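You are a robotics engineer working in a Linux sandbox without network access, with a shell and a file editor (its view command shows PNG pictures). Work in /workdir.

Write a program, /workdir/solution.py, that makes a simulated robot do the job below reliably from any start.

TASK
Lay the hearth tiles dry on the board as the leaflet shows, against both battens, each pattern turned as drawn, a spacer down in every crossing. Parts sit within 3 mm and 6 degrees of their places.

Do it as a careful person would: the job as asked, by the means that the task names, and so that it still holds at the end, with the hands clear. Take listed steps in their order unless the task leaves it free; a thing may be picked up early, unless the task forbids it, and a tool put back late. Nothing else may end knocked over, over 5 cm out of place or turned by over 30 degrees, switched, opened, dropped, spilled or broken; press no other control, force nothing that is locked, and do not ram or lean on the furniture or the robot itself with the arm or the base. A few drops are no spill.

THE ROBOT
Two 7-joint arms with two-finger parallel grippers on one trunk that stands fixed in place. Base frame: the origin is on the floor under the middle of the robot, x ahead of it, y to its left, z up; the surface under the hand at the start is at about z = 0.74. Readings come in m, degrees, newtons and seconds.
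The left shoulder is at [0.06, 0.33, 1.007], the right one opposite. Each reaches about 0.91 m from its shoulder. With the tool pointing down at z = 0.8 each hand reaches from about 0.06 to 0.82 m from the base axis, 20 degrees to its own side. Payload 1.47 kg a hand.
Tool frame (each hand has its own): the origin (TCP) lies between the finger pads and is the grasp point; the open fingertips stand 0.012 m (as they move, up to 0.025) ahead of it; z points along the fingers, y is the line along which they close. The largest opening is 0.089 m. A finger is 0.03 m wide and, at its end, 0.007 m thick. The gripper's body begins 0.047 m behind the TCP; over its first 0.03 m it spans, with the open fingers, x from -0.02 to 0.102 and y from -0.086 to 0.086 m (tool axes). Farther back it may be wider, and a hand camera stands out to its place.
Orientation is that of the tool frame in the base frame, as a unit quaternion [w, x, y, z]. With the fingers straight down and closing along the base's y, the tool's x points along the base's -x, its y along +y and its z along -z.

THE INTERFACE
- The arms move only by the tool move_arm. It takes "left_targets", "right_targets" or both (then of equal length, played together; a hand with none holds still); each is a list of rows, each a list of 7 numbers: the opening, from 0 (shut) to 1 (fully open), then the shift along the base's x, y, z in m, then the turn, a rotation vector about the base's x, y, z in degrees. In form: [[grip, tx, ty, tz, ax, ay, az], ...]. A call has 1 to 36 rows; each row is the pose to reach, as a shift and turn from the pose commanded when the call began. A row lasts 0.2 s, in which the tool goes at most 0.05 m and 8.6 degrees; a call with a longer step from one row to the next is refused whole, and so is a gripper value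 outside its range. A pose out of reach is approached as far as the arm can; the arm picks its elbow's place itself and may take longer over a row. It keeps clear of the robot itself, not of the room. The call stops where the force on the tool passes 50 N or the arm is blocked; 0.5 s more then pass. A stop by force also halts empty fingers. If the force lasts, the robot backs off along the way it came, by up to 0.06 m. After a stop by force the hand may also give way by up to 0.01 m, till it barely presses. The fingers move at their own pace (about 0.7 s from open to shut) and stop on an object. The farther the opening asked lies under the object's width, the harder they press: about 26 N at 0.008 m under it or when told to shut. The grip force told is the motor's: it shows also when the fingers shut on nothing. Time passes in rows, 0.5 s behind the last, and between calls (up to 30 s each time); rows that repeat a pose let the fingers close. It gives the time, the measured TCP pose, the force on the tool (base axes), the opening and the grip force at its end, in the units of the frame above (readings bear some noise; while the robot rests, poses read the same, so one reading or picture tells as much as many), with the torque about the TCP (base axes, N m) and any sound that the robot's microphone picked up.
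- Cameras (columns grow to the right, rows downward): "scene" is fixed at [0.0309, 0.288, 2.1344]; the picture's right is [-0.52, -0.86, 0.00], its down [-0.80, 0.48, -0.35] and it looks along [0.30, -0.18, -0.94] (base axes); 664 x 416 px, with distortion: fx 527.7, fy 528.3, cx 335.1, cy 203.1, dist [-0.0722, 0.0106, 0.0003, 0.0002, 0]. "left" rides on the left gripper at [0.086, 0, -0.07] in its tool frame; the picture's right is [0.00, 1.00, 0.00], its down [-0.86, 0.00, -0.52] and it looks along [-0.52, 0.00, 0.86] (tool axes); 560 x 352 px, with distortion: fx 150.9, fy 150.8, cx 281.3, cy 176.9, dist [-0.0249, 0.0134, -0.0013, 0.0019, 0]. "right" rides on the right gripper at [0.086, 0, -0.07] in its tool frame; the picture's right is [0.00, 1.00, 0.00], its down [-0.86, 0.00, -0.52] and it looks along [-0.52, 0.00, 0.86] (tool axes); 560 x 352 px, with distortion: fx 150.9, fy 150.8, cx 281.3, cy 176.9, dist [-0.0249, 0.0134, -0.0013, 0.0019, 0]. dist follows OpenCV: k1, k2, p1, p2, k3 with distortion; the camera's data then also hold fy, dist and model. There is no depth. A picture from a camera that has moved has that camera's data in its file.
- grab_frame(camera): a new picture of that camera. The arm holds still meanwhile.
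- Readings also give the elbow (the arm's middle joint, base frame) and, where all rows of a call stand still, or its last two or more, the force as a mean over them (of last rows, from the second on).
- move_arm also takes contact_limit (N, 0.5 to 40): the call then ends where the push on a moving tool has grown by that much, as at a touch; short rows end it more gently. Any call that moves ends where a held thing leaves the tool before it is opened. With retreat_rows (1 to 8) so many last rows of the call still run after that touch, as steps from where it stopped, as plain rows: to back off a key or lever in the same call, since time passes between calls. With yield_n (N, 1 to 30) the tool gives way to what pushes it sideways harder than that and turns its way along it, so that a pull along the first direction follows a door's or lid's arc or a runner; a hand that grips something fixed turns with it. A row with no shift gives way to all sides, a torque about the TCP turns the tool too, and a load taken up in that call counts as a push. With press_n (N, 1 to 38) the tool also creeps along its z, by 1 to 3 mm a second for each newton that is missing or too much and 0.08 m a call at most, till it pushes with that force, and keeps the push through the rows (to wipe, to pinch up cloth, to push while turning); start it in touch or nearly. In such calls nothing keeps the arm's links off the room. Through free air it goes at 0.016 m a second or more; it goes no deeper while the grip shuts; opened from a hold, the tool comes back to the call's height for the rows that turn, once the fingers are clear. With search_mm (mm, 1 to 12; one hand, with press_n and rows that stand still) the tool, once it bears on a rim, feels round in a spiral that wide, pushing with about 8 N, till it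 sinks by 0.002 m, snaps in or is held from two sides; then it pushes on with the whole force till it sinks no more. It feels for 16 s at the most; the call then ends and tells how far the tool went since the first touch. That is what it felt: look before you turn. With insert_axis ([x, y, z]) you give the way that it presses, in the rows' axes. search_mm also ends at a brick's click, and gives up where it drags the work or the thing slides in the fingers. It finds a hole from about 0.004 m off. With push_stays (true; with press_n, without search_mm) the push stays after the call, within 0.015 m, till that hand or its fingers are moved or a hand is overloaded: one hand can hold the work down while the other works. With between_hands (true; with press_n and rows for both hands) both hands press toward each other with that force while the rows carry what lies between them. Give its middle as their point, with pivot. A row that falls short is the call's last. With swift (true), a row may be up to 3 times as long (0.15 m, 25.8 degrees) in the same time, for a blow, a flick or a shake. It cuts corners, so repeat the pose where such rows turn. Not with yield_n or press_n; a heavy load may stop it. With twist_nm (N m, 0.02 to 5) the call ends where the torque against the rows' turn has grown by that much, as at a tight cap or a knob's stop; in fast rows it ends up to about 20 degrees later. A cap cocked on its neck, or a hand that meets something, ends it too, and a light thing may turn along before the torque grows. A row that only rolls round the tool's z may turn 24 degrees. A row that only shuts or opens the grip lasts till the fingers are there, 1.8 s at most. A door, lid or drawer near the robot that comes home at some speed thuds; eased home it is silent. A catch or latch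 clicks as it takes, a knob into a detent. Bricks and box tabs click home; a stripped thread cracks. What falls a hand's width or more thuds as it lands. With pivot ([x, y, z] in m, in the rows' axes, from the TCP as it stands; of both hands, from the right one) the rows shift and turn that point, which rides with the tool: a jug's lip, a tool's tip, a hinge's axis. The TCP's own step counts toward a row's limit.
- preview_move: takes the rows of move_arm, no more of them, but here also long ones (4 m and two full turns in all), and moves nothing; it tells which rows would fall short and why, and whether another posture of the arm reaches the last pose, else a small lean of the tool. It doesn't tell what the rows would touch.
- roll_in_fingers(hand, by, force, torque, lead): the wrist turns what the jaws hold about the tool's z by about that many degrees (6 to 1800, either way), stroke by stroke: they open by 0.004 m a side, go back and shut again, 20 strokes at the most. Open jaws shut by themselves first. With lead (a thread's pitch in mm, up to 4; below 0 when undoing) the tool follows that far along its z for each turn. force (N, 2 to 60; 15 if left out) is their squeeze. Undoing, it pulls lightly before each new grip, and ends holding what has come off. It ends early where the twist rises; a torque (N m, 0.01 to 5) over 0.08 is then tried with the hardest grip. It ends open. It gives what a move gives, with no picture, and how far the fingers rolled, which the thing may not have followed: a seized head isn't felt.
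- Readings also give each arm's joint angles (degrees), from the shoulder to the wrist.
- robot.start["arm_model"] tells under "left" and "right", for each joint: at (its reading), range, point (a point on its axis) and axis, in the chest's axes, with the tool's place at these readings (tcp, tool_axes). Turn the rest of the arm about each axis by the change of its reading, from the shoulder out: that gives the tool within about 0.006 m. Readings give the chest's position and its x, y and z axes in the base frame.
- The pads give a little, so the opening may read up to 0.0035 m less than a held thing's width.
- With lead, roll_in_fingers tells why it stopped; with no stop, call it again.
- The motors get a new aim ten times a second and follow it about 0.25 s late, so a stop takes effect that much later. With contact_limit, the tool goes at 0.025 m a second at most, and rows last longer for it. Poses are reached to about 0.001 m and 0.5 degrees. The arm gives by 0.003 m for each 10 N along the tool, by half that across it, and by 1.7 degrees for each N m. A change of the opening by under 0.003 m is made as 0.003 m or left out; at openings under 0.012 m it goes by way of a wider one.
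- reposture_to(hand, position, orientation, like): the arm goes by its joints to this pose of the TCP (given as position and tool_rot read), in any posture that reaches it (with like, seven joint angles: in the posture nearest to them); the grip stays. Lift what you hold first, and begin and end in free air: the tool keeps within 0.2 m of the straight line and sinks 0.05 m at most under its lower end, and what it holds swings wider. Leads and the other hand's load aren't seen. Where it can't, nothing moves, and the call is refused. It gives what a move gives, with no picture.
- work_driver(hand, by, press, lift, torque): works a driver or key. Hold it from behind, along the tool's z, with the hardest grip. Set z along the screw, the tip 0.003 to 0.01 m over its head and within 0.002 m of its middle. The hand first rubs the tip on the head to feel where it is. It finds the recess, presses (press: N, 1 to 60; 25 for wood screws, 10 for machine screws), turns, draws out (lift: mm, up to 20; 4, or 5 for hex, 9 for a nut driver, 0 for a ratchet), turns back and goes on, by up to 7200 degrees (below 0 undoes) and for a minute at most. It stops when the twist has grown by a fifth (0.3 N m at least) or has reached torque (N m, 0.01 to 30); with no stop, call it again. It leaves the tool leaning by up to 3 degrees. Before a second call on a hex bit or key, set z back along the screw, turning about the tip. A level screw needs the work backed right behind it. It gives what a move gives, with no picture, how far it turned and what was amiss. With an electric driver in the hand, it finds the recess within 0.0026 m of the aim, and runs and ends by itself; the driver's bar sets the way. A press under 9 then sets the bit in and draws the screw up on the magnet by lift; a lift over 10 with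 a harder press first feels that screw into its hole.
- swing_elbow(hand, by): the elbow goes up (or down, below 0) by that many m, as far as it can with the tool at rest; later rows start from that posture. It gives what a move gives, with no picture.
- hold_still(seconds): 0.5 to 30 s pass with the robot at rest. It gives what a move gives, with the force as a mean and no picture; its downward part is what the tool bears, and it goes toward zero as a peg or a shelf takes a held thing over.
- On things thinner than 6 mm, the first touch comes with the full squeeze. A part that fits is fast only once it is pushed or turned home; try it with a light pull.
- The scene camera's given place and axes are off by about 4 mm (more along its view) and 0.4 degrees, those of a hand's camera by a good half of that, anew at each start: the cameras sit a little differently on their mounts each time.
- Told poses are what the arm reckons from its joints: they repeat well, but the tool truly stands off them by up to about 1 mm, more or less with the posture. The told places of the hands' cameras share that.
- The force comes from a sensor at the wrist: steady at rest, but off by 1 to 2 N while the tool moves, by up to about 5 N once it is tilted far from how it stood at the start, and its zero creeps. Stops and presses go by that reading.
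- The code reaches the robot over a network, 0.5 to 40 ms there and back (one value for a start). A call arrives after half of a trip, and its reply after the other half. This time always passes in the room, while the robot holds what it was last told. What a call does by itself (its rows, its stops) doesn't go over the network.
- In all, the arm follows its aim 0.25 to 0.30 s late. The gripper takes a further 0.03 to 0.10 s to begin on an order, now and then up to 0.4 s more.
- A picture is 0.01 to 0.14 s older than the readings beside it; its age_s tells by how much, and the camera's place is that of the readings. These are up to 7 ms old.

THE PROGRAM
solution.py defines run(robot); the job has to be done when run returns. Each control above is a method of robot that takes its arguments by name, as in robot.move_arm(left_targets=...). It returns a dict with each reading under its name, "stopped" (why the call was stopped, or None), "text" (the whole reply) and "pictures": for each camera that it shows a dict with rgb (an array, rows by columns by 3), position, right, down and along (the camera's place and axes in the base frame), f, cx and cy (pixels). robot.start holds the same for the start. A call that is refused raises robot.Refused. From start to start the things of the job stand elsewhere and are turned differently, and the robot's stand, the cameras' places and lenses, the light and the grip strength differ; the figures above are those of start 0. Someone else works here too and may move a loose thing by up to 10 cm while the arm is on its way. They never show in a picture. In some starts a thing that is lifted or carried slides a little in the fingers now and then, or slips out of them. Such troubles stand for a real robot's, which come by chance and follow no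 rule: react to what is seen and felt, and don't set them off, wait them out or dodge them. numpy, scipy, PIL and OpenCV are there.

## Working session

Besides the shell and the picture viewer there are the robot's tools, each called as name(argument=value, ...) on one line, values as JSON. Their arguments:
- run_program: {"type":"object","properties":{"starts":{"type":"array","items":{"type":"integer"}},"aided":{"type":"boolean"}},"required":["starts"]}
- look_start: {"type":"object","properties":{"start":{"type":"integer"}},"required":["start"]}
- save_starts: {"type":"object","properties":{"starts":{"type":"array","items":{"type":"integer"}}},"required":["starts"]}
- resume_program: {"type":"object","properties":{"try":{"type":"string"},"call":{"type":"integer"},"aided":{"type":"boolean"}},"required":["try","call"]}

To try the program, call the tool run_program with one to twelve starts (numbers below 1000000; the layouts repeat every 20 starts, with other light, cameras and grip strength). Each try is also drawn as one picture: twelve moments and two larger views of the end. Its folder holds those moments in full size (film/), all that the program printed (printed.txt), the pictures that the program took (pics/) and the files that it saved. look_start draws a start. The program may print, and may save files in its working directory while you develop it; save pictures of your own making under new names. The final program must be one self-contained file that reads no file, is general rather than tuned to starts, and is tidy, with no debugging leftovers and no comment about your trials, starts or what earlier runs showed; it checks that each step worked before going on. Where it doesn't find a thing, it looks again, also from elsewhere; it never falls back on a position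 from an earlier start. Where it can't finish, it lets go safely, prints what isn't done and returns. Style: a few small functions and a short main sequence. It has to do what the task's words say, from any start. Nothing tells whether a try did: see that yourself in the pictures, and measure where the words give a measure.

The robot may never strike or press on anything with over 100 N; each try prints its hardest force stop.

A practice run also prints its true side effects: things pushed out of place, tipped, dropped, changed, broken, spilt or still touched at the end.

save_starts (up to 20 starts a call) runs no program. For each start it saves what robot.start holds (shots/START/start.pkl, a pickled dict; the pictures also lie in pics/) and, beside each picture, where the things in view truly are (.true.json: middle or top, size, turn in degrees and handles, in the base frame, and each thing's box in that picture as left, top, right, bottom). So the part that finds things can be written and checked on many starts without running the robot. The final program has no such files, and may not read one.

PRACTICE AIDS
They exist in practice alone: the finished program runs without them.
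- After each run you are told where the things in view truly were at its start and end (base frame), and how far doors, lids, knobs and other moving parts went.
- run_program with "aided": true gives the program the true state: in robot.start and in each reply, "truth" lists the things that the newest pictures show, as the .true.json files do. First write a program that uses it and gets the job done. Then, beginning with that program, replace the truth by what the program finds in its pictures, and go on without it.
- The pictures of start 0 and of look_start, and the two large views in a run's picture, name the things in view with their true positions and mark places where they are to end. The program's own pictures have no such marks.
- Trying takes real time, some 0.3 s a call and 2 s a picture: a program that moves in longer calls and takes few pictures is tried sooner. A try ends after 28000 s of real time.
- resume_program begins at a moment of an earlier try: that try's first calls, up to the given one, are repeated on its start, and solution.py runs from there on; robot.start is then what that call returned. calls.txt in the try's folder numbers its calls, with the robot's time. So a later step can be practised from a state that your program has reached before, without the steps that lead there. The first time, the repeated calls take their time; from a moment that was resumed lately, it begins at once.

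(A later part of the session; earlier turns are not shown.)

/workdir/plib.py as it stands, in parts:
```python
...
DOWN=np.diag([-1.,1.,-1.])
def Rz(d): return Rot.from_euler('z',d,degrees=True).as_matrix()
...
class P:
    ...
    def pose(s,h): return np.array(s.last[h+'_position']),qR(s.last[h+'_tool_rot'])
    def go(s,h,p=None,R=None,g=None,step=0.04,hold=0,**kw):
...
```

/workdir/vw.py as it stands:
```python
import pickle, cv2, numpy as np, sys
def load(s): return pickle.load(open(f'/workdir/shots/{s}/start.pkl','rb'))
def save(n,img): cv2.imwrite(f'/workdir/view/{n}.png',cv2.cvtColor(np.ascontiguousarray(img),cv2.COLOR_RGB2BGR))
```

View /workdir/view/parts.png

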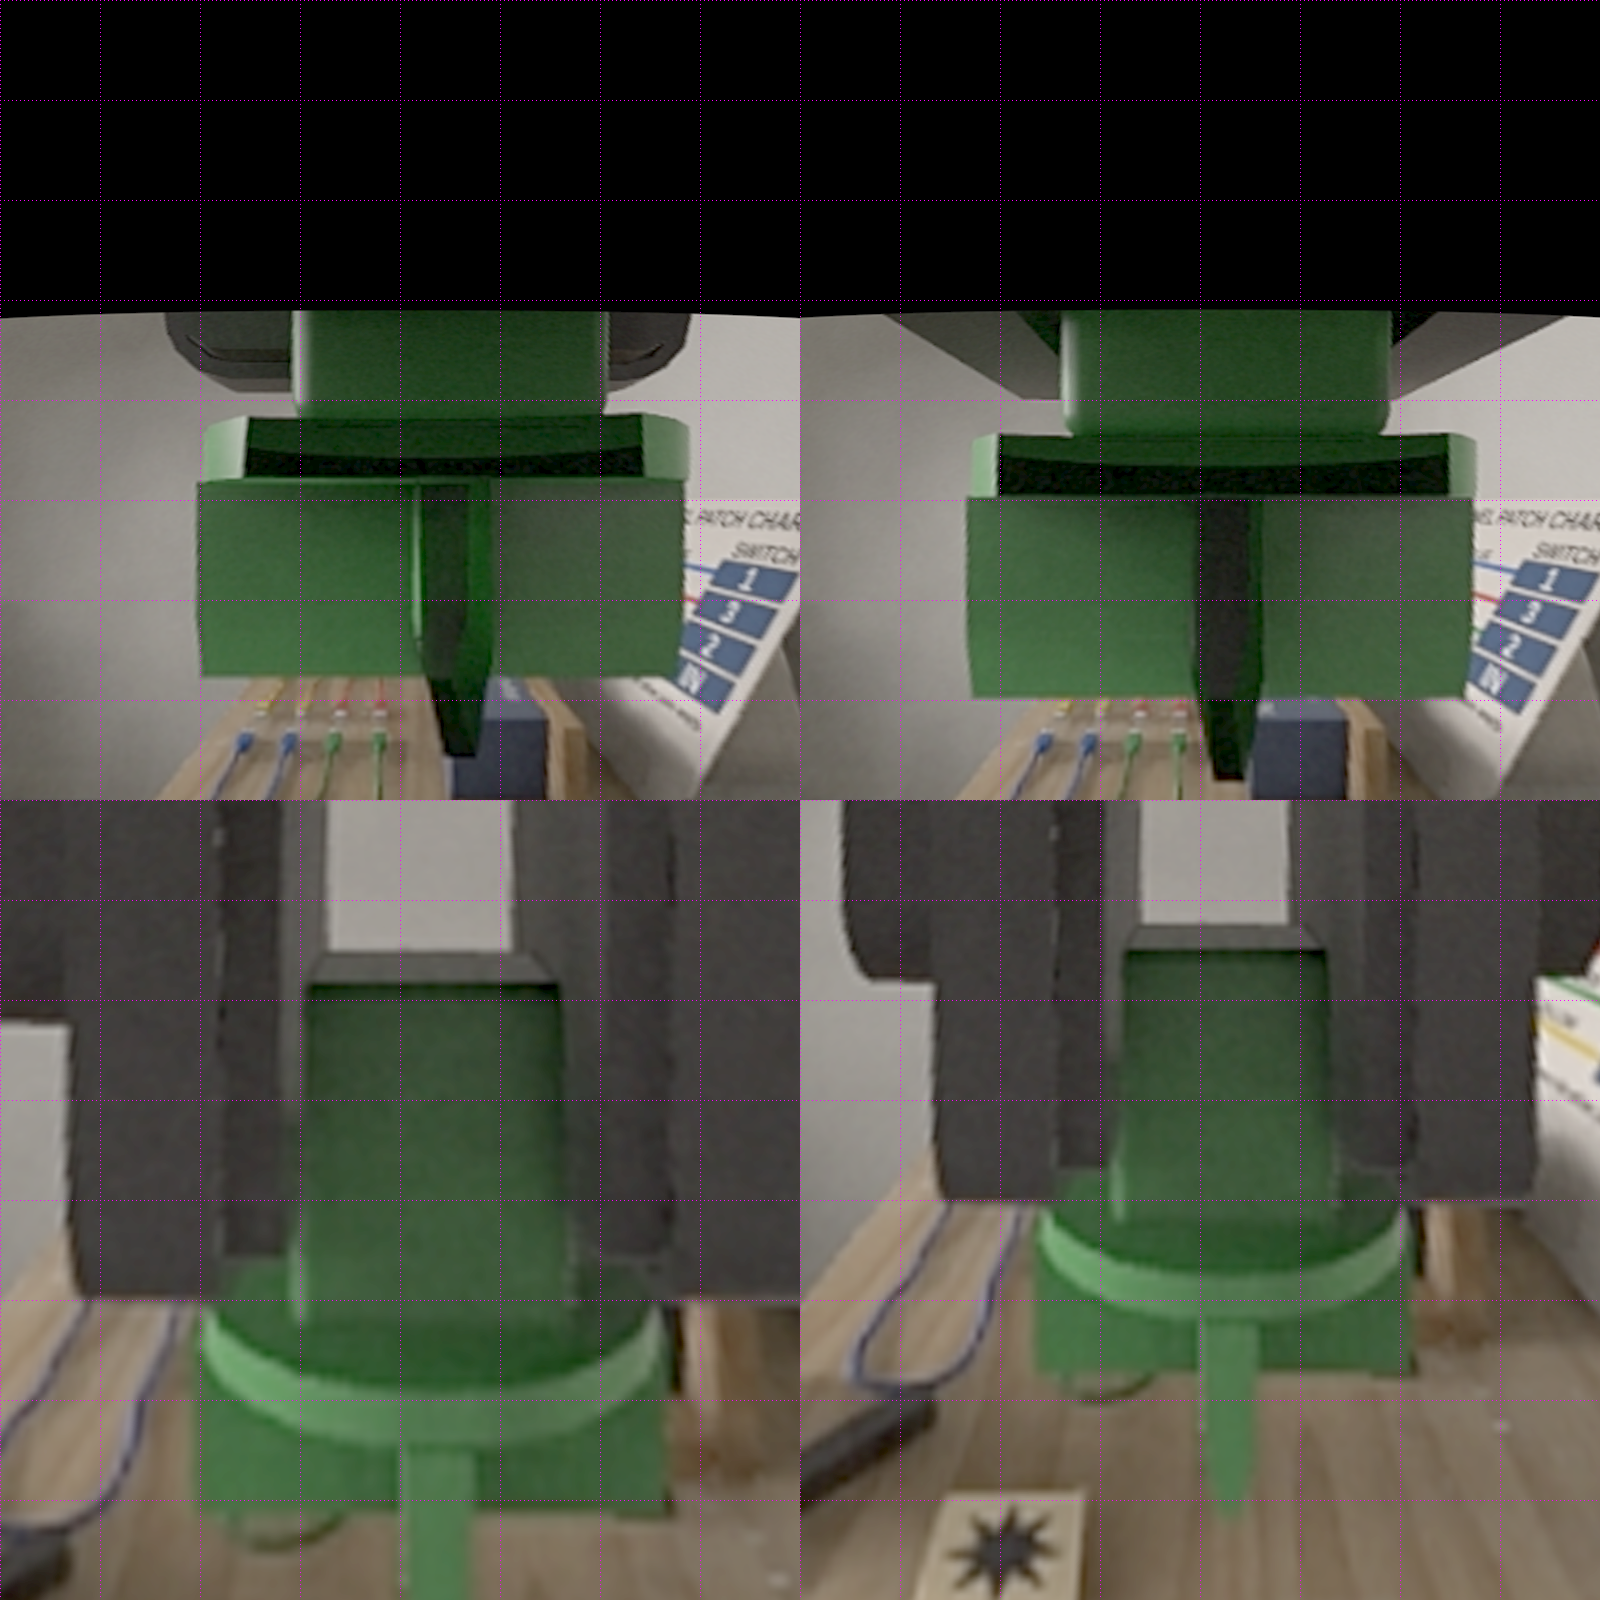

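```bash
cd /workdir; cat >> vw.py <<'E'
import json
def truth(s):
    th={}
    for c in ['scene','left','right']:
        for t in json.load(open(f'/workdir/shots/{s}/pics/000_{c}.true.json'))['things']:
            th[(t['name'],tuple(t['centre']))]=t
    return list(th.values())
E
python3 - <<'E'
from vw import *; from geo import *
SL=np.array([.06,.33]);SR=np.array([.06,-.33])
for s in range(20):
    th=truth(s); b=th[0]; c=np.array(b['centre'][:2]); a=np.radians(b['yaw'])
    u=np.array([np.cos(a),np.sin(a)]); v=np.array([np.sin(a),-np.cos(a)])
    o=c-u*(0.13-0.022)-v*(0.116-0.022)
    T=np.array([t['centre'][:2] for t in th[1:13]])
    d=np.minimum(np.linalg.norm(T-SL,axis=1),np.linalg.norm(T-SR,axis=1))
    row=[o+u*(0.026+0.055*k)+v*0.026 for k in range(4)]
    P=np.array([t['centre'][:2] for t in th[1:]])
    D=np.linalg.norm(P[:,None]-P[None],axis=2)+np.eye(len(P))
    print(s,'tile d max',np.sort(d)[-3:].round(3),'min',d.min().round(3),'row1 L',[round(np.linalg.norm(r-SL),2).item() for r in row],'R',[round(np.linalg.norm(r-SR),2).item() for r in row],'mind',D[:12,:12].min().round(3),D[12:].min().round(3), 'ext',(T-c).min(0).round(2),(T-c).max(0).round(2))
E
cat > probe3.py <<'E'
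def run(robot):
    a=P(robot)
    a.go('right',[0.35,-0.45,1.0])
    a.go('left',[0.45,0.1,0.85],DOWN,g=0,hold=2)
    for yaw in (0,90):
      for z in (0.77,0.82,0.9):
        for ang in (0,-20,-40):
          out=[]
          for d in (0.66,0.68,0.70,0.71,0.72,0.73,0.74,0.76,0.78):
            t=np.array([0.06+d*np.cos(np.radians(ang)),0.33+d*np.sin(np.radians(ang)),z])-a.pose('left')[0]
            r=robot.preview_move(left_targets=[[0,*map(float,t),0,0,yaw]])
            out.append((d,r['text'][:70] if yaw or z!=0.77 or ang else r['text']))
          if yaw==0 and z==0.77 and ang==0:
              print(r.keys()); [print(o) for o in out]
          else: print(yaw,z,ang,[d for d,t in out if t==out[0][1]][-1])
    # touches
    def touch(x,y,z0,g):
        a.go('left',[x,y,z0+0.03],DOWN,g=g,hold=3)
        a.go('left',[x,y,z0],DOWN,hold=1)
        f0=a.last['left_contact_force']
        r=a.go('left',[x,y,z0-0.018],DOWN,step=0.0006,contact_limit=3)
        print('touch',x,y,g,r['left_position'],f0,r['left_contact_force'],r['left_opening'])
        r=robot.hold_still(seconds=0.6); a.last=r; print('  ',r['left_position'],r['left_contact_force'])
        a.go('left',[x,y,z0+0.04],DOWN)
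    touch(0.47,-0.05,0.785,0)
    touch(0.47,-0.05,0.785,0.135)
    touch(0.47,-0.05,0.785,0.58)
    touch(0.47,-0.05,0.785,0.70)
    touch(0.47,-0.05,0.780,1)
    touch(0.47,0.05,0.795,0)
    touch(0.54,0.085,0.80,0) if 0 else None
    touch(0.53,0.28,0.775,0)
    touch(0.24,0.11,0.775,0)
    # small corrections
    a.go('left',[0.47,0,0.82],DOWN,hold=1)
    for d in ([0,0,0],[.0003,0,0],[.0003,0,0],[.0003,0,0],[-.0003,0,0],[-.0003,0,0],[-.0003,0,0],[0,.0003,0],[0,.0003,0],[0,.0003,0],[0,-.0003,0],[0,-.0003,0],[0,-.0003,0],[.03,0,0],[-.03,0,0],[0,.03,0],[0,-.03,0],[0,0,.03],[0,0,-.03],[0,0,-.01],[0,0,-.01],[0,0,0]):
        r=robot.move_arm(left_targets=[[0,*d,0,0,0]]*2); print(d,r['left_position'],r['left_tool_rot'],r['time'])
E
cat plib.py probe3.py > solution.py
```

```text
0 tile d max [0.526 0.532 0.61 ] min 0.305 row1 L [0.53, 0.55, 0.58, 0.61] R [0.67, 0.63, 0.6, 0.57] mind 0.087 0.05 ext [-0.12 -0.32] [0.19 0.33]
1 tile d max [0.577 0.655 0.686] min 0.29 row1 L [0.6, 0.62, 0.65, 0.69] R [0.66, 0.63, 0.6, 0.58] mind 0.078 0.049 ext [-0.2  -0.28] [0.2  0.29]
2 tile d max [0.594 0.594 0.662] min 0.269 row1 L [0.6, 0.63, 0.66, 0.69] R [0.67, 0.64, 0.61, 0.59] mind 0.097 0.063 ext [-0.21 -0.28] [0.17 0.33]
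3 tile d max [0.501 0.532 0.606] min 0.274 row1 L [0.54, 0.58, 0.62, 0.66] R [0.56, 0.53, 0.51, 0.49] mind 0.075 0.049 ext [-0.1  -0.27] [0.22 0.35]
4 tile d max [0.625 0.629 0.736] min 0.395 row1 L [0.66, 0.69, 0.72, 0.76] R [0.69, 0.66, 0.64, 0.63] mind 0.082 0.054 ext [-0.13 -0.32] [0.21 0.38]
5 tile d max [0.522 0.593 0.682] min 0.313 row1 L [0.62, 0.65, 0.69, 0.73] R [0.57, 0.55, 0.53, 0.51] mind 0.081 0.07 ext [-0.16 -0.28] [0.22 0.36]
6 tile d max [0.501 0.543 0.57 ] min 0.303 row1 L [0.54, 0.56, 0.59, 0.61] R [0.66, 0.63, 0.59, 0.56] mind 0.075 0.052 ext [-0.16 -0.29] [0.14 0.36]
7 tile d max [0.581 0.613 0.628] min 0.346 row1 L [0.67, 0.7, 0.73, 0.77] R [0.63, 0.61, 0.59, 0.57] mind 0.085 0.074 ext [-0.14 -0.31] [0.12 0.36]
8 tile d max [0.667 0.679 0.716] min 0.402 row1 L [0.64, 0.66, 0.68, 0.7] R [0.8, 0.77, 0.74, 0.71] mind 0.082 0.062 ext [-0.17 -0.3 ] [0.15 0.37]
9 tile d max [0.565 0.583 0.65 ] min 0.281 row1 L [0.49, 0.51, 0.54, 0.57] R [0.69, 0.65, 0.62, 0.59] mind 0.088 0.044 ext [-0.12 -0.28] [0.25 0.35]
10 tile d max [0.551 0.553 0.563] min 0.219 row1 L [0.45, 0.49, 0.53, 0.57] R [0.46, 0.5, 0.55, 0.59] mind 0.086 0.05 ext [-0.19 -0.32] [0.16 0.32]
11 tile d max [0.618 0.639 0.657] min 0.425 row1 L [0.61, 0.63, 0.66, 0.68] R [0.73, 0.7, 0.67, 0.64] mind 0.079 0.05 ext [-0.09 -0.3 ] [0.13 0.4 ]
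12 tile d max [0.577 0.603 0.619] min 0.355 row1 L [0.65, 0.68, 0.72, 0.75] R [0.61, 0.59, 0.56, 0.55] mind 0.083 0.054 ext [-0.15 -0.3 ] [0.12 0.37]
13 tile d max [0.517 0.533 0.57 ] min 0.309 row1 L [0.52, 0.54, 0.57, 0.6] R [0.65, 0.62, 0.58, 0.55] mind 0.075 0.07 ext [-0.11 -0.29] [0.16 0.36]
14 tile d max [0.625 0.631 0.638] min 0.374 row1 L [0.65, 0.68, 0.71, 0.74] R [0.67, 0.65, 0.62, 0.6] mind 0.087 0.066 ext [-0.13 -0.3 ] [0.13 0.32]
15 tile d max [0.607 0.649 0.69 ] min 0.404 row1 L [0.63, 0.65, 0.68, 0.71] R [0.7, 0.67, 0.64, 0.62] mind 0.084 0.066 ext [-0.13 -0.3 ] [0.19 0.38]
16 tile d max [0.668 0.69  0.693] min 0.437 row1 L [0.67, 0.69, 0.71, 0.74] R [0.79, 0.76, 0.73, 0.71] mind 0.084 0.045 ext [-0.14 -0.31] [0.11 0.36]
17 tile d max [0.642 0.687 0.752] min 0.415 row1 L [0.67, 0.69, 0.71, 0.74] R [0.73, 0.7, 0.67, 0.65] mind 0.081 0.05 ext [-0.14 -0.3 ] [0.21 0.36]
18 tile d max [0.535 0.54  0.578] min 0.267 row1 L [0.53, 0.56, 0.59, 0.63] R [0.62, 0.58, 0.55, 0.52] mind 0.085 0.057 ext [-0.16 -0.3 ] [0.18 0.39]
19 tile d max [0.531 0.568 0.612] min 0.321 row1 L [0.5, 0.52, 0.54, 0.57] R [0.69, 0.65, 0.61, 0.58] mind 0.083 0.059 ext [-0.1 -0.3] [0.19 0.32]
```

run_program(starts=[10])

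```text
start 10: the program ran to its end; ended at 110 s after 227 calls; force stops 0; side effects: none; picture: runs/005_start10/film.png
truly, at the start (base frame, m): tile layout board middle [0.463, -0.055, 0.75], turned 5.0 degrees; black and red corner tile middle [0.46, 0.215, 0.745], turned -88.0 degrees; plain red tile middle [0.314, 0.175, 0.745], turned -13.0 degrees; plain red tile middle [0.276, -0.293, 0.745], turned -122.0 degrees; black and red corner tile middle [0.373, -0.257, 0.745], turned 20.0 degrees; beige star tile middle [0.623, -0.33, 0.745], turned 81.0 degrees; blue half rosette tile middle [0.585, 0.157, 0.745], turned -97.0 degrees; blue half rosette tile middle [0.478, -0.228, 0.745], turned 0.0 degrees; beige star tile middle [0.356, 0.266, 0.745], turned -88.0 degrees; black and red corner tile middle [0.48, 0.131, 0.745], turned -15.0 degrees; plain red tile middle [0.607, 0.265, 0.745], turned 108.0 degrees; plain red tile middle [0.455, -0.374, 0.745], turned 3.0 degrees; black and red corner tile middle [0.577, -0.233, 0.745], turned -2.0 degrees; green tile spacer middle [0.396, 0.167, 0.753], turned 173.0 degrees; green tile spacer middle [0.269, 0.056, 0.753], turned -179.0 degrees; green tile spacer middle [0.277, 0.007, 0.753], turned 94.0 degrees
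truly, at the end (base frame, m): tile layout board middle [0.463, -0.055, 0.75], turned 5.0 degrees; black and red corner tile middle [0.46, 0.215, 0.745], turned -88.0 degrees; plain red tile middle [0.314, 0.175, 0.745], turned -13.0 degrees; plain red tile middle [0.276, -0.293, 0.745], turned -122.0 degrees; black and red corner tile middle [0.373, -0.257, 0.745], turned 20.0 degrees; beige star tile middle [0.623, -0.33, 0.745], turned 81.0 degrees; blue half rosette tile middle [0.585, 0.157, 0.745], turned -97.0 degrees; blue half rosette tile middle [0.478, -0.228, 0.745], turned 0.0 degrees; beige star tile middle [0.356, 0.266, 0.745], turned -88.0 degrees; black and red corner tile middle [0.48, 0.131, 0.745], turned -15.0 degrees; plain red tile middle [0.607, 0.265, 0.745], turned 108.0 degrees; plain red tile middle [0.455, -0.374, 0.745], turned 3.0 degrees; black and red corner tile middle [0.577, -0.233, 0.745], turned -2.0 degrees; green tile spacer middle [0.396, 0.167, 0.753], turned 173.0 degrees; green tile spacer middle [0.269, 0.056, 0.753], turned -179.0 degrees; green tile spacer middle [0.277, 0.007, 0.753], turned 94.0 degrees
0.0] [-0.4, 0.3, 0.4] 0.0887
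   [0.4698, -0.0504, 0.7653] [-0.6, 0.2, 0.1]
STOP stopped in row 21 (left hand): the force on the tool changed by as much as was asked; the commanded pose now lies on the row's line, as far along as the tool got
touch 0.47 0.05 0 [0.4703, 0.0503, 0.7844] [-0.1, -0.1, 0.1] [0.1, 0.0, 0.1] 0.0
   [0.4703, 0.0503, 0.7844] [0.0, -0.4, 0.2]
STOP stopped in row 21 (left hand): the force on the tool changed by as much as was asked; the commanded pose now lies on the row's line, as far along as the tool got
touch 0.53 0.28 0 [0.5301, 0.2806, 0.7645] [-0.3, -0.3, 0.2] [-0.2, -0.2, 0.3] 0.0
   [0.5301, 0.2806, 0.7645] [-0.5, -0.1, 0.4]
STOP stopped in row 20 (left hand): the force on the tool changed by as much as was asked; the commanded pose now lies on the row's line, as far along as the tool got
touch 0.24 0.11 0 [0.2401, 0.1097, 0.7646] [0.2, -0.2, 0.4] [-0.2, -0.1, 0.3] 0.0
   [0.2401, 0.1096, 0.7645] [-0.1, -0.2, 0.2]
[0, 0, 0] [0.4705, 0.0004, 0.8195] [0.0, 0.001, 1.0, 0.002] 89.8
[0.0003, 0, 0] [0.4706, 0.0004, 0.8195] [0.0, 0.001, 1.0, 0.002] 90.8
[0.0003, 0, 0] [0.4706, 0.0004, 0.8195] [0.0, 0.001, 1.0, 0.002] 91.7
[0.0003, 0, 0] [0.4717, 0.0008, 0.8197] [0.0, 0.001, 1.0, 0.002] 92.7
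[-0.0003, 0, 0] [0.4717, 0.0007, 0.8197] [0.0, 0.001, 1.0, 0.002] 93.6
[-0.0003, 0, 0] [0.4706, 0.0002, 0.8198] [0.0, 0.001, 1.0, 0.002] 94.6
[-0.0003, 0, 0] [0.4707, 0.0002, 0.8197] [0.0, 0.001, 1.0, 0.002] 95.5
[0, 0.0003, 0] [0.4707, 0.0002, 0.8197] [0.0, 0.001, 1.0, 0.002] 96.5
[0, 0.0003, 0] [0.4704, 0.0014, 0.8199] [0.0, 0.001, 1.0, 0.002] 97.5
[0, 0.0003, 0] [0.4704, 0.0013, 0.8198] [0.0, 0.001, 1.0, 0.002] 98.4
[0, -0.0003, 0] [0.4704, 0.0014, 0.8198] [0.0, 0.001, 1.0, 0.002] 99.3
[0, -0.0003, 0] [0.4707, 0.0002, 0.8196] [0.0, 0.001, 1.0, 0.002] 100.3
[0, -0.0003, 0] [0.4707, 0.0003, 0.8196] [0.0, 0.001, 1.0, 0.002] 101.3
[0.03, 0, 0] [0.5003, 0.0002, 0.8196] [0.0, -0.003, 1.0, 0.002] 102.2
[-0.03, 0, 0] [0.4706, 0.0005, 0.8199] [0.001, -0.002, 1.0, 0.002] 103.2
[0, 0.03, 0] [0.4701, 0.0307, 0.82] [0.0, -0.003, 1.0, 0.002] 104.1
[0, -0.03, 0] [0.47, 0.0001, 0.8203] [0.0, -0.002, 1.0, 0.002] 105.1
[0, 0, 0.03] [0.4704, 0.0004, 0.8499] [0.0, -0.003, 1.0, 0.002] 106.0
[0, 0, -0.03] [0.4701, 0.0003, 0.8204] [0.0, -0.003, 1.0, 0.002] 107.0
[0, 0, -0.01] [0.4701, 0.0002, 0.8096] [0.0, -0.002, 1.0, 0.002] 107.9
[0, 0, -0.01] [0.47, 0.0009, 0.7996] [0.0, -0.002, 1.0, 0.002] 108.9
[0, 0, 0] [0.4702, 0.0008, 0.7999] [0.0, -0.002, 1.0, 0.002] 109.8
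```

```bash
cd /workdir; cat runs/005*/printed.txt
```

```text
dict_keys(['stopped', 'text', 'left hand would fall short', 'pictures'])
(0.66, 'every row is in reach')
(0.68, 'every row is in reach')
(0.7, 'every row is in reach')
(0.71, 'every row is in reach')
(0.72, 'every row is in reach')
(0.73, 'left hand would fall short: row 1 (row 1: joint 7 at its end (1 is at the shoulder); short by 0.006 m and 0.0 degrees; no clear posture reaches the last pose from here; it does with the tool turned by [0.0, -15.0, 0.0] degrees about the base axes)')
(0.74, 'left hand would fall short: row 1 (row 1: joint 7 at its end (1 is at the shoulder); short by 0.018 m and 0.0 degrees; no clear posture reaches the last pose from here; it does with the tool turned by [0.0, -15.0, 0.0] degrees about the base axes)')
(0.76, 'left hand would fall short: row 1 (row 1: joint 7 at its end (1 is at the shoulder); short by 0.042 m and 0.0 degrees; no clear posture reaches the last pose from here; it does with the tool turned by [0.0, -30.0, 0.0] degrees about the base axes)')
(0.78, 'left hand would fall short: row 1 (row 1: joint 7 at its end (1 is at the shoulder); short by 0.066 m and 0.0 degrees; no clear posture reaches the last pose from here; it does with the tool turned by [0.0, -30.0, 0.0] degrees about the base axes)')
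0 0.77 -20 0.72
0 0.77 -40 0.72
0 0.82 0 0.72
0 0.82 -20 0.72
0 0.82 -40 0.72
0 0.9 0 0.71
0 0.9 -20 0.71
0 0.9 -40 0.71
90 0.77 0 0.72
90 0.77 -20 0.72
90 0.77 -40 0.72
90 0.82 0 0.72
90 0.82 -20 0.72
90 0.82 -40 0.72
90 0.9 0 0.71
90 0.9 -20 0.71
90 0.9 -40 0.71
STOP stopped in row 18 (left hand): the force on the tool changed by as much as was asked; the commanded pose now lies on the row's line, as far along as the tool got
touch 0.47 -0.05 0 [0.47, -0.05, 0.7772] [-0.3, 0.2, 0.0] [-0.6, 0.3, 0.9] 0.0
   [0.4702, -0.0501, 0.7772] [-0.2, -0.1, 0.4]
STOP stopped in row 16 (left hand): the force on the tool changed by as much as was asked; the commanded pose now lies on the row's line, as far along as the tool got
touch 0.47 -0.05 0.135 [0.4701, -0.0502, 0.7779] [-0.1, -0.1, 0.4] [-0.4, -0.1, 0.7] 0.012
   [0.4701, -0.0501, 0.7779] [-0.3, -0.3, 0.2]
STOP stopped in row 21 (left hand): the force on the tool changed by as much as was asked; the commanded pose now lies on the row's line, as far along as the tool got
touch 0.47 -0.05 0.58 [0.4705, -0.0503, 0.7755] [-0.4, 0.1, 0.2] [-0.3, -0.1, 0.3] 0.0521
   [0.4705, -0.0505, 0.7755] [-0.2, -0.1, 0.3]
STOP stopped in row 24 (left hand): the force on the tool changed by as much as was asked; the commanded pose now lies on the row's line, as far along as the tool got
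touch 0.47 -0.05 0.7 [0.4703, -0.0506, 0.7734] [-0.3, 0.0, 0.2] [-0.3, -0.4, 0.4] 0.0619
   [0.4703, -0.0506, 0.7734] [-0.5, -0.3, 0.3]
STOP stopped in row 29 (left hand): the force on the tool changed by as much as was asked; the commanded pose now lies on the row's line, as far along as the tool got
touch 0.47 -0.05 1 [0.4698, -0.0504, 0.7653] [-0.3, -0.4, 0.0] [-0.4, 0.3, 0.4] 0.0887
   [0.4698, -0.0504, 0.7653] [-0.6, 0.2, 0.1]
STOP stopped in row 21 (left hand): the force on the tool changed by as much as was asked; the commanded pose now lies on the row's line, as far along as the tool got
touch 0.47 0.05 0 [0.4703, 0.0503, 0.7844] [-0.1, -0.1, 0.1] [0.1, 0.0, 0.1] 0.0
   [0.4703, 0.0503, 0.7844] [0.0, -0.4, 0.2]
STOP stopped in row 21 (left hand): the force on the tool changed by as much as was asked; the commanded pose now lies on the row's line, as far along as the tool got
touch 0.53 0.28 0 [0.5301, 0.2806, 0.7645] [-0.3, -0.3, 0.2] [-0.2, -0.2, 0.3] 0.0
   [0.5301, 0.2806, 0.7645] [-0.5, -0.1, 0.4]
STOP stopped in row 20 (left hand): the force on the tool changed by as much as was asked; the commanded pose now lies on the row's line, as far along as the tool got
touch 0.24 0.11 0 [0.2401, 0.1097, 0.7646] [0.2, -0.2, 0.4] [-0.2, -0.1, 0.3] 0.0
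   [0.2401, 0.1096, 0.7645] [-0.1, -0.2, 0.2]
[0, 0, 0] [0.4705, 0.0004, 0.8195] [0.0, 0.001, 1.0, 0.002] 89.8
[0.0003, 0, 0] [0.4706, 0.0004, 0.8195] [0.0, 0.001, 1.0, 0.002] 90.8
[0.0003, 0, 0] [0.4706, 0.0004, 0.8195] [0.0, 0.001, 1.0, 0.002] 91.7
[0.0003, 0, 0] [0.4717, 0.0008, 0.8197] [0.0, 0.001, 1.0, 0.002] 92.7
[-0.0003, 0, 0] [0.4717, 0.0007, 0.8197] [0.0, 0.001, 1.0, 0.002] 93.6
[-0.0003, 0, 0] [0.4706, 0.0002, 0.8198] [0.0, 0.001, 1.0, 0.002] 94.6
[-0.0003, 0, 0] [0.4707, 0.0002, 0.8197] [0.0, 0.001, 1.0, 0.002] 95.5
[0, 0.0003, 0] [0.4707, 0.0002, 0.8197] [0.0, 0.001, 1.0, 0.002] 96.5
[0, 0.0003, 0] [0.4704, 0.0014, 0.8199] [0.0, 0.001, 1.0, 0.002] 97.5
[0, 0.0003, 0] [0.4704, 0.0013, 0.8198] [0.0, 0.001, 1.0, 0.002] 98.4
[0, -0.0003, 0] [0.4704, 0.0014, 0.8198] [0.0, 0.001, 1.0, 0.002] 99.3
[0, -0.0003, 0] [0.4707, 0.0002, 0.8196] [0.0, 0.001, 1.0, 0.002] 100.3
[0, -0.0003, 0] [0.4707, 0.0003, 0.8196] [0.0, 0.001, 1.0, 0.002] 101.3
[0.03, 0, 0] [0.5003, 0.0002, 0.8196] [0.0, -0.003, 1.0, 0.002] 102.2
[-0.03, 0, 0] [0.4706, 0.0005, 0.8199] [0.001, -0.002, 1.0, 0.002] 103.2
[0, 0.03, 0] [0.4701, 0.0307, 0.82] [0.0, -0.003, 1.0, 0.002] 104.1
[0, -0.03, 0] [0.47, 0.0001, 0.8203] [0.0, -0.002, 1.0, 0.002] 105.1
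[0, 0, 0.03] [0.4704, 0.0004, 0.8499] [0.0, -0.003, 1.0, 0.002] 106.0
[0, 0, -0.03] [0.4701, 0.0003, 0.8204] [0.0, -0.003, 1.0, 0.002] 107.0
[0, 0, -0.01] [0.4701, 0.0002, 0.8096] [0.0, -0.002, 1.0, 0.002] 107.9
[0, 0, -0.01] [0.47, 0.0009, 0.7996] [0.0, -0.002, 1.0, 0.002] 108.9
[0, 0, 0] [0.4702, 0.0008, 0.7999] [0.0, -0.002, 1.0, 0.002] 109.8
```

```bash
cd /workdir; cat > probe4.py <<'E'
def quat(R):
    q=Rot.from_matrix(R).as_quat(); return [float(q[3]),*map(float,q[:3])]
def run(robot):
    a=P(robot)
    for h,s in (('right',-1),('left',1)):
        r=robot.reposture_to(hand=h,position=[0.36,s*0.30,1.0],orientation=quat(Rz(s*60)@DOWN),like=[30,-20,-20,125,-10,75,-115]); a.last=r
        print(h,r[h+'_joint angles'],r[h+'_position'],r['time'],r['stopped'])
    a.go('left',[0.55,0.05,0.85],Rz(90)@DOWN,g=0,hold=2)
    print(a.last['left_joint angles'])
    def mv(rows,**k):
        r=robot.move_arm(left_targets=[[0,*map(float,d),0,0,0] for d in rows],**k); a.last=r; return np.array(r['left_position'])
    p0=np.array(a.last['left_position'])
    for ax in (0,1):
        e=np.eye(3)[ax]; out=[]; q=np.array(a.last['left_position'])
        for k in range(12):
            p=mv([-e*0.004,-e*0.004,-e*.002,e*0.0002,e*0.0002]); out.append(((p-q-e*0.0002*(k+1))*1e3).round(1).tolist())
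        print('reapproach',ax,out)
        out=[]; q=np.array(a.last['left_position'])
        for k in range(12):
            p=mv([e*0.0002,e*0.0002]); out.append(((p-q)*1e3).round(1).tolist())
        print('creep',ax,out)
        out=[]; q=np.array(a.last['left_position'])
        for k in range(10):
            p=mv([e*0.0015,e*0.0015]); out.append(((p-q-e*0.0015*(k+1))*1e3).round(1).tolist())
        print('steps',ax,out)
    rng=np.random.default_rng(0)
    for k in range(10):
        t=np.array([0.5,0.05,0.83])+rng.uniform(-.07,.07,3)*[1,1,0]; R=Rz(90*(k%2))@DOWN
        out=[]
        for dz in (0.03,0.012,0.008,0.005,0.002,0):
            r=a.go('left',t+[0,0,dz],R,hold=1); out.append(((r['left_position']-t-[0,0,dz])*1e3).round(1).tolist())
        print('descend',out,Rot.from_matrix(a.pose('left')[1]@R.T).as_rotvec(degrees=True).round(2))
    a.go('left',[0.5,0.05,0.9],DOWN)
    for y in range(0,330,45):
        r=a.go('left',[0.5,0.05,0.9],Rz(y)@DOWN); print(y,r['left_joint angles'],r['left_position'],r['time'])
E
cat plib.py probe4.py > solution.py
```

```text
(no output)
```

run_program(starts=[1])

```text
start 1: the program ran to its end; ended at 180 s after 140 calls; force stops 0; side effects: none; picture: runs/006_start1/film.png
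truly, at the start (base frame, m): tile layout board middle [0.525, -0.019, 0.75], turned -91.0 degrees; black and red corner tile middle [0.491, 0.275, 0.745], turned -88.0 degrees; plain red tile middle [0.406, 0.194, 0.745], turned -5.0 degrees; plain red tile middle [0.42, -0.285, 0.745], turned -89.0 degrees; black and red corner tile middle [0.343, -0.221, 0.745], turned 59.0 degrees; beige star tile middle [0.636, -0.304, 0.745], turned -47.0 degrees; blue half rosette tile middle [0.723, 0.154, 0.745], turned 57.0 degrees; blue half rosette tile middle [0.463, -0.215, 0.745], turned -1.0 degrees; beige star tile middle [0.326, 0.215, 0.745], turned -72.0 degrees; black and red corner tile middle [0.558, 0.169, 0.745], turned -69.0 degrees; plain red tile middle [0.708, 0.236, 0.745], turned 180.0 degrees; plain red tile middle [0.552, -0.272, 0.745], turned 88.0 degrees; black and red corner tile middle [0.575, -0.197, 0.745], turned -5.0 degrees; green tile spacer middle [0.317, 0.071, 0.753], turned 22.0 degrees; green tile spacer middle [0.325, 0.119, 0.753], turned -160.0 degrees; green tile spacer middle [0.371, 0.061, 0.753], turned -100.0 degrees
truly, at the end (base frame, m): tile layout board middle [0.525, -0.019, 0.75], turned -91.0 degrees; black and red corner tile middle [0.491, 0.275, 0.745], turned -88.0 degrees; plain red tile middle [0.406, 0.194, 0.745], turned -5.0 degrees; plain red tile middle [0.42, -0.285, 0.745], turned -89.0 degrees; black and red corner tile middle [0.343, -0.221, 0.745], turned 59.0 degrees; beige star tile middle [0.636, -0.304, 0.745], turned -47.0 degrees; blue half rosette tile middle [0.723, 0.154, 0.745], turned 57.0 degrees; blue half rosette tile middle [0.463, -0.215, 0.745], turned -1.0 degrees; beige star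 tile middle [0.326, 0.215, 0.745], turned -72.0 degrees; black and red corner tile middle [0.558, 0.169, 0.745], turned -69.0 degrees; plain red tile middle [0.708, 0.236, 0.745], turned 180.0 degrees; plain red tile middle [0.552, -0.272, 0.745], turned 88.0 degrees; black and red corner tile middle [0.575, -0.197, 0.745], turned -5.0 degrees; green tile spacer middle [0.317, 0.071, 0.753], turned 22.0 degrees; green tile spacer middle [0.325, 0.119, 0.753], turned -160.0 degrees; green tile spacer middle [0.371, 0.061, 0.753], turned -100.0 degrees
-0.4, -0.2], [-0.3, 0.2, -0.3], [0.1, 0.0, -0.2], [-0.4, -0.4, -0.2]]
creep 1 [[0.5, 0.9, -0.1], [0.5, 0.8, -0.1], [0.5, 0.8, -0.1], [0.5, 0.8, -0.1], [0.5, 0.8, -0.1], [0.6, 1.8, -0.3], [0.6, 1.7, -0.3], [0.6, 1.7, -0.3], [0.6, 1.7, -0.3], [0.6, 1.7, -0.3], [0.6, 1.7, -0.3], [1.0, 2.8, 0.0]]
steps 1 [[-0.7, -0.4, 0.0], [-0.1, 0.1, -0.2], [-1.0, -0.1, 0.0], [-0.8, -0.6, -0.1], [-1.0, 0.3, -0.1], [-0.7, -0.3, -0.2], [-0.2, 0.0, -0.2], [-0.9, 0.0, 0.0], [-0.6, -0.7, -0.1], [-0.2, -0.3, 0.1]]
descend [[-0.3, 0.0, 0.1], [-0.1, -0.1, -0.7], [-0.1, -0.1, 0.4], [0.1, -0.3, 0.1], [0.2, 0.8, 0.0], [-0.3, -0.1, 0.0]] [-0.23 -0.34  0.34]
descend [[-0.0, -0.1, -0.3], [0.2, -0.2, 0.3], [-0.3, -0.2, -0.2], [-0.1, 0.1, 0.4], [-0.0, 0.4, 0.1], [0.5, -0.1, 0.0]] [-0.08 -0.08  0.16]
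descend [[0.3, -0.2, -0.3], [-0.2, 0.1, 0.0], [-0.4, 0.3, -0.1], [-0.2, -0.1, 0.1], [-0.1, -0.0, 0.3], [0.5, 0.1, -0.3]] [ 0.23 -0.23 -0.11]
descend [[-0.1, -0.0, 0.0], [-0.0, -0.0, 0.3], [0.6, -0.1, -0.2], [-0.5, 0.2, -0.3], [-0.3, 0.3, 0.1], [0.6, -1.2, 0.3]] [0. 0. 0.]
descend [[-0.5, 0.6, -0.4], [-0.3, -0.1, -0.6], [0.6, -0.4, 0.9], [-0.6, 0.5, 0.0], [0.7, -0.2, 0.0], [-0.3, 0.3, 0.1]] [0.11 0.   0.11]
descend [[-0.3, -0.0, -0.4], [0.6, -0.3, 0.5], [-0.5, 0.1, -0.1], [-0.1, 0.3, -0.6], [0.1, -0.0, 0.4], [0.2, 0.1, -0.1]] [-0.16 -0.32  0.32]
descend [[-0.3, 0.0, -0.2], [0.4, -0.4, 0.3], [-0.1, -0.5, 0.3], [0.4, 0.9, 0.0], [-0.7, 0.0, -0.2], [0.1, -0.5, 0.1]] [ 0.11  0.23 -0.23]
descend [[0.5, 0.1, 0.1], [-0.4, 0.3, -0.2], [0.3, -0.8, 0.0], [-0.4, 0.5, 0.0], [0.1, 0.3, -0.1], [-0.2, 0.2, -0.3]] [-0.08 -0.4   0.08]
descend [[0.1, -0.4, -0.2], [0.1, 0.1, 0.1], [0.5, -0.3, 0.3], [-0.4, 0.1, 0.5], [0.2, -0.2, -0.6], [0.2, -0.3, 0.4]] [-0.11 -0.23 -0.11]
descend [[-0.4, 0.8, -0.3], [0.1, -0.5, 0.6], [-0.5, 0.8, -0.5], [-0.1, -0.5, 0.1], [0.3, 0.1, 0.0], [0.4, 0.3, -0.1]] [ 0.16  0.32 -0.08]
0 [28.6, 13.8, 4.1, 111.2, -1.0, 55.0, -146.8] [0.5003, 0.0494, 0.8999] 168.3
45 [32.1, 13.8, 0.4, 111.0, 0.2, 55.3, -102.5] [0.5, 0.0498, 0.9] 170.0
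90 [35.6, 13.8, -3.5, 110.9, 1.1, 55.5, -58.2] [0.5006, 0.0505, 0.9003] 171.7
135 [39.4, 13.7, -7.2, 111.2, 1.7, 55.2, -13.6] [0.4996, 0.0502, 0.9002] 173.4
180 [46.9, 14.3, -15.5, 111.0, 4.7, 55.5, 29.0] [0.5001, 0.0501, 0.8999] 175.2
225 [50.7, 14.4, -19.5, 111.3, 5.6, 55.0, 73.6] [0.4997, 0.0494, 0.9] 176.9
270 [54.6, 14.7, -23.8, 111.3, 7.0, 55.2, 117.5] [0.5002, 0.0506, 0.8999] 178.6
315 [58.6, 15.6, -28.3, 110.9, 8.9, 55.9, 161.1] [0.4998, 0.0494, 0.9] 180.3
```

```bash
cd /workdir; cat runs/006*/printed.txt | head -12
```

```text
right [26.5, -36.6, -16.7, 142.4, -10.4, 73.3, -104.2] [0.3601, -0.3, 0.9998] 5.8 None
left [26.9, -36.8, -17.1, 142.5, -10.6, 73.3, -103.7] [0.3599, 0.3005, 0.9995] 7.5 None
[35.6, 25.5, -6.5, 103.0, 3.5, 51.8, -62.6]
reapproach 0 [[-0.0, 0.2, 0.1], [-0.0, 0.2, 0.2], [-0.4, 0.3, 0.2], [-0.2, 0.3, 0.2], [-0.9, 0.2, 0.1], [-0.6, 0.9, 0.0], [-0.3, 0.8, 0.0], [-0.1, 0.3, 0.3], [0.0, 0.1, 0.4], [-0.8, 0.2, 0.5], [-0.7, 0.1, 0.5], [-0.2, 0.9, 0.6]]
creep 0 [[-0.1, 0.0, 0.0], [-0.1, 0.0, 0.0], [1.2, -0.5, 0.0], [1.2, -0.5, 0.0], [1.2, -0.5, 0.0], [1.2, -0.5, 0.0], [1.2, -0.5, 0.0], [2.0, -0.8, 0.3], [1.9, -0.8, 0.2], [2.0, -0.8, 0.2], [1.9, -0.8, 0.2], [1.9, -0.8, 0.2]]
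steps 0 [[0.4, 0.6, -0.1], [0.1, 0.3, 0.1], [0.9, 0.6, -0.2], [0.3, 0.2, -0.1], [0.6, 0.8, -0.2], [0.6, 0.3, 0.1], [0.3, 0.9, 0.0], [0.2, 0.4, 0.0], [0.9, 0.3, -0.1], [0.6, 0.6, -0.2]]
reapproach 1 [[-0.3, -0.4, -0.1], [-0.1, -0.1, -0.2], [-0.3, -0.6, -0.2], [-0.2, -0.5, -0.2], [0.2, 0.0, -0.2], [0.2, -0.1, -0.4], [0.0, 0.1, -0.1], [0.2, -0.3, -0.1], [-0.2, -0.4, -0.2], [-0.3, 0.2, -0.3], [0.1, 0.0, -0.2], [-0.4, -0.4, -0.2]]
creep 1 [[0.5, 0.9, -0.1], [0.5, 0.8, -0.1], [0.5, 0.8, -0.1], [0.5, 0.8, -0.1], [0.5, 0.8, -0.1], [0.6, 1.8, -0.3], [0.6, 1.7, -0.3], [0.6, 1.7, -0.3], [0.6, 1.7, -0.3], [0.6, 1.7, -0.3], [0.6, 1.7, -0.3], [1.0, 2.8, 0.0]]
steps 1 [[-0.7, -0.4, 0.0], [-0.1, 0.1, -0.2], [-1.0, -0.1, 0.0], [-0.8, -0.6, -0.1], [-1.0, 0.3, -0.1], [-0.7, -0.3, -0.2], [-0.2, 0.0, -0.2], [-0.9, 0.0, 0.0], [-0.6, -0.7, -0.1], [-0.2, -0.3, 0.1]]
descend [[-0.3, 0.0, 0.1], [-0.1, -0.1, -0.7], [-0.1, -0.1, 0.4], [0.1, -0.3, 0.1], [0.2, 0.8, 0.0], [-0.3, -0.1, 0.0]] [-0.23 -0.34  0.34]
descend [[-0.0, -0.1, -0.3], [0.2, -0.2, 0.3], [-0.3, -0.2, -0.2], [-0.1, 0.1, 0.4], [-0.0, 0.4, 0.1], [0.5, -0.1, 0.0]] [-0.08 -0.08  0.16]
descend [[0.3, -0.2, -0.3], [-0.2, 0.1, 0.0], [-0.4, 0.3, -0.1], [-0.2, -0.1, 0.1], [-0.1, -0.0, 0.3], [0.5, 0.1, -0.3]] [ 0.23 -0.23 -0.11]
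```

```bash
cd /workdir; df -h . | tail -1; free -g | head -2; mkdir -p src; cat > src/hand0.py <<'E'
import numpy as np, json
from scipy.spatial.transform import Rotation
DOWN = np.diag([-1.0, 1.0, -1.0])
def heading(a): return np.array([np.cos(np.radians(a)), np.sin(np.radians(a))])
def tool_axes(yaw, lean=0.0):
    return Rotation.from_euler('ZY', [yaw, -lean], degrees=True).as_matrix() @ DOWN
class Hand:
    def __init__(s, robot, name):
        s.robot, s.name, s.side = robot, name, 1 if name == 'left' else -1
        s.shoulder = np.array([0.06, 0.33*s.side]); s.grip=1
        x,y,z,w=Rotation.from_matrix(tool_axes(60*s.side)).as_quat()
        r=robot.reposture_to(hand=name,position=[0.36,s.side*0.36,1.0],orientation=[w,x,y,z],like=[30,-20,-20,125,-10,75,-115])
        s.reply=r; s.aim=np.array([0.36,s.side*0.36,1.0]); s.yaw=60*s.side; s.lean=0
    def azimuth(s,p):
        d=np.asarray(p)[:2]-s.shoulder; return np.degrees(np.arctan2(d[1],d[0]))
    def wrist(s,p,yaw): return (s.side*(yaw-s.azimuth(p)))%360
    def move(s,p,yaw=None,lean=0,grip=None,step=0.04,limit=None):
        p=np.array(p,float); yaw=s.yaw if yaw is None else yaw
        if grip is not None: s.grip=grip
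        y1=s.yaw+s.side*(s.wrist(p,yaw)-s.wrist(s.aim,s.yaw))+s.azimuth(p)-s.azimuth(s.aim)
        a=np.r_[s.aim,s.yaw,s.lean]; b=np.r_[p,y1,lean]
        n=int(max(1,np.ceil(max(np.linalg.norm(p-s.aim)/step,np.hypot(*(b-a)[3:])/8))))
        way=[a+(b-a)*k/n for k in range(1,n+1)]+[b]
        size=36 if abs(b[3]-a[3])<170 else 21
        for i in range(0,len(way),size):
            R0=tool_axes(s.yaw,s.lean)
            rows=[[s.grip,*map(float,q[:3]-s.aim),*map(float,Rotation.from_matrix(tool_axes(*q[3:])@R0.T).as_rotvec(degrees=True))] for q in way[i:i+size]]
            s.reply=s.robot.move_arm(**{s.name+'_targets':rows},**({'contact_limit':limit} if limit else {}))
            q=way[i:i+size][-1]; s.aim,s.yaw,s.lean=q[:3],q[3],q[4]
            got=np.array(s.reply[s.name+'_position'])
            if s.reply['stopped'] or np.linalg.norm(got-s.aim)>0.003:
                print('off',s.name,s.reply['stopped'],got,s.aim,s.yaw); s.aim=got; return False
        return True
    def look(s,xy,z,yaw,label):
        s.move([*(np.array(xy)+0.086*heading(yaw)),z-0.07],yaw)
        r=s.robot.grab_frame(camera=s.name); LOG.append((s.name,label)); return r
    def park(s): s.move([0.32,s.side*0.40,0.98],60*s.side)
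LOG=[]
E
cat > probe5.py <<'E'
def run(robot):
    H=[Hand(robot,'right'),Hand(robot,'left')]
    th={}
    for t in robot.start['truth']: th[(t['name'],tuple(t['centre']))]=t
    th=list(th.values()); c=np.array(th[0]['centre'][:2])
    for h in H:
        s=h.side
        for y in (0.33,0.11,-0.11): h.look([0.49,s*y],1.01,90*s,'survey')
        for d,yaw,z in (([0,-0.05*s],90*s,0.99),([-0.05,0],10*s,0.99),([-0.04,0.04*s],45*s,0.92),([0.03,0.06*s],90*s,0.88),([-0.05,-0.07*s],90*s,0.88),([-0.08,0.0],5*s,0.88),([0.02,-0.03*s],140*s,0.90)):
            yy=yaw
            if np.linalg.norm(c+d+0.086*heading(yy)-h.shoulder)<0.70: h.look(c+d,z,yaw,'cal')
        h.move([*h.aim[:2],0.85])
        n=0
        for t in th[1:]:
            p=np.array(t['centre'][:2])
            if (p[1]-c[1])*s<0 or p[0]>c[0]+0.08 or np.linalg.norm(p-h.shoulder)>0.65: continue
            if 'spacer' not in t['name']:
                n+=1
                if n>3: continue
            yaw=h.azimuth(p)+s*20
            yaw+= s*((s*(t['yaw']-yaw))%90)
            h.look(p-0.025*heading(yaw),0.875,yaw,t['name']+str(t['centre']))
        if s==1:
            q=np.array([0.42,0.20]); h.move([*h.aim[:2],0.9])
        else:
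            h.move([*h.aim[:2],0.9]); h.move([min(c[0]+0.08,0.70),c[1]-0.10,0.88],-25,45)
            robot.grab_frame(camera='right'); LOG.append(('right','leaflet'))
        h.park()
    json.dump({'log':LOG,'truth':th},open('log.json','w'))
E
cat src/hand0.py probe5.py > solution.py
```

```text
/dev/vda        252G  1.5G   80G   2% /
               total        used        free      shared  buff/cache   available
Mem:               3           0           3           0           0           3
```

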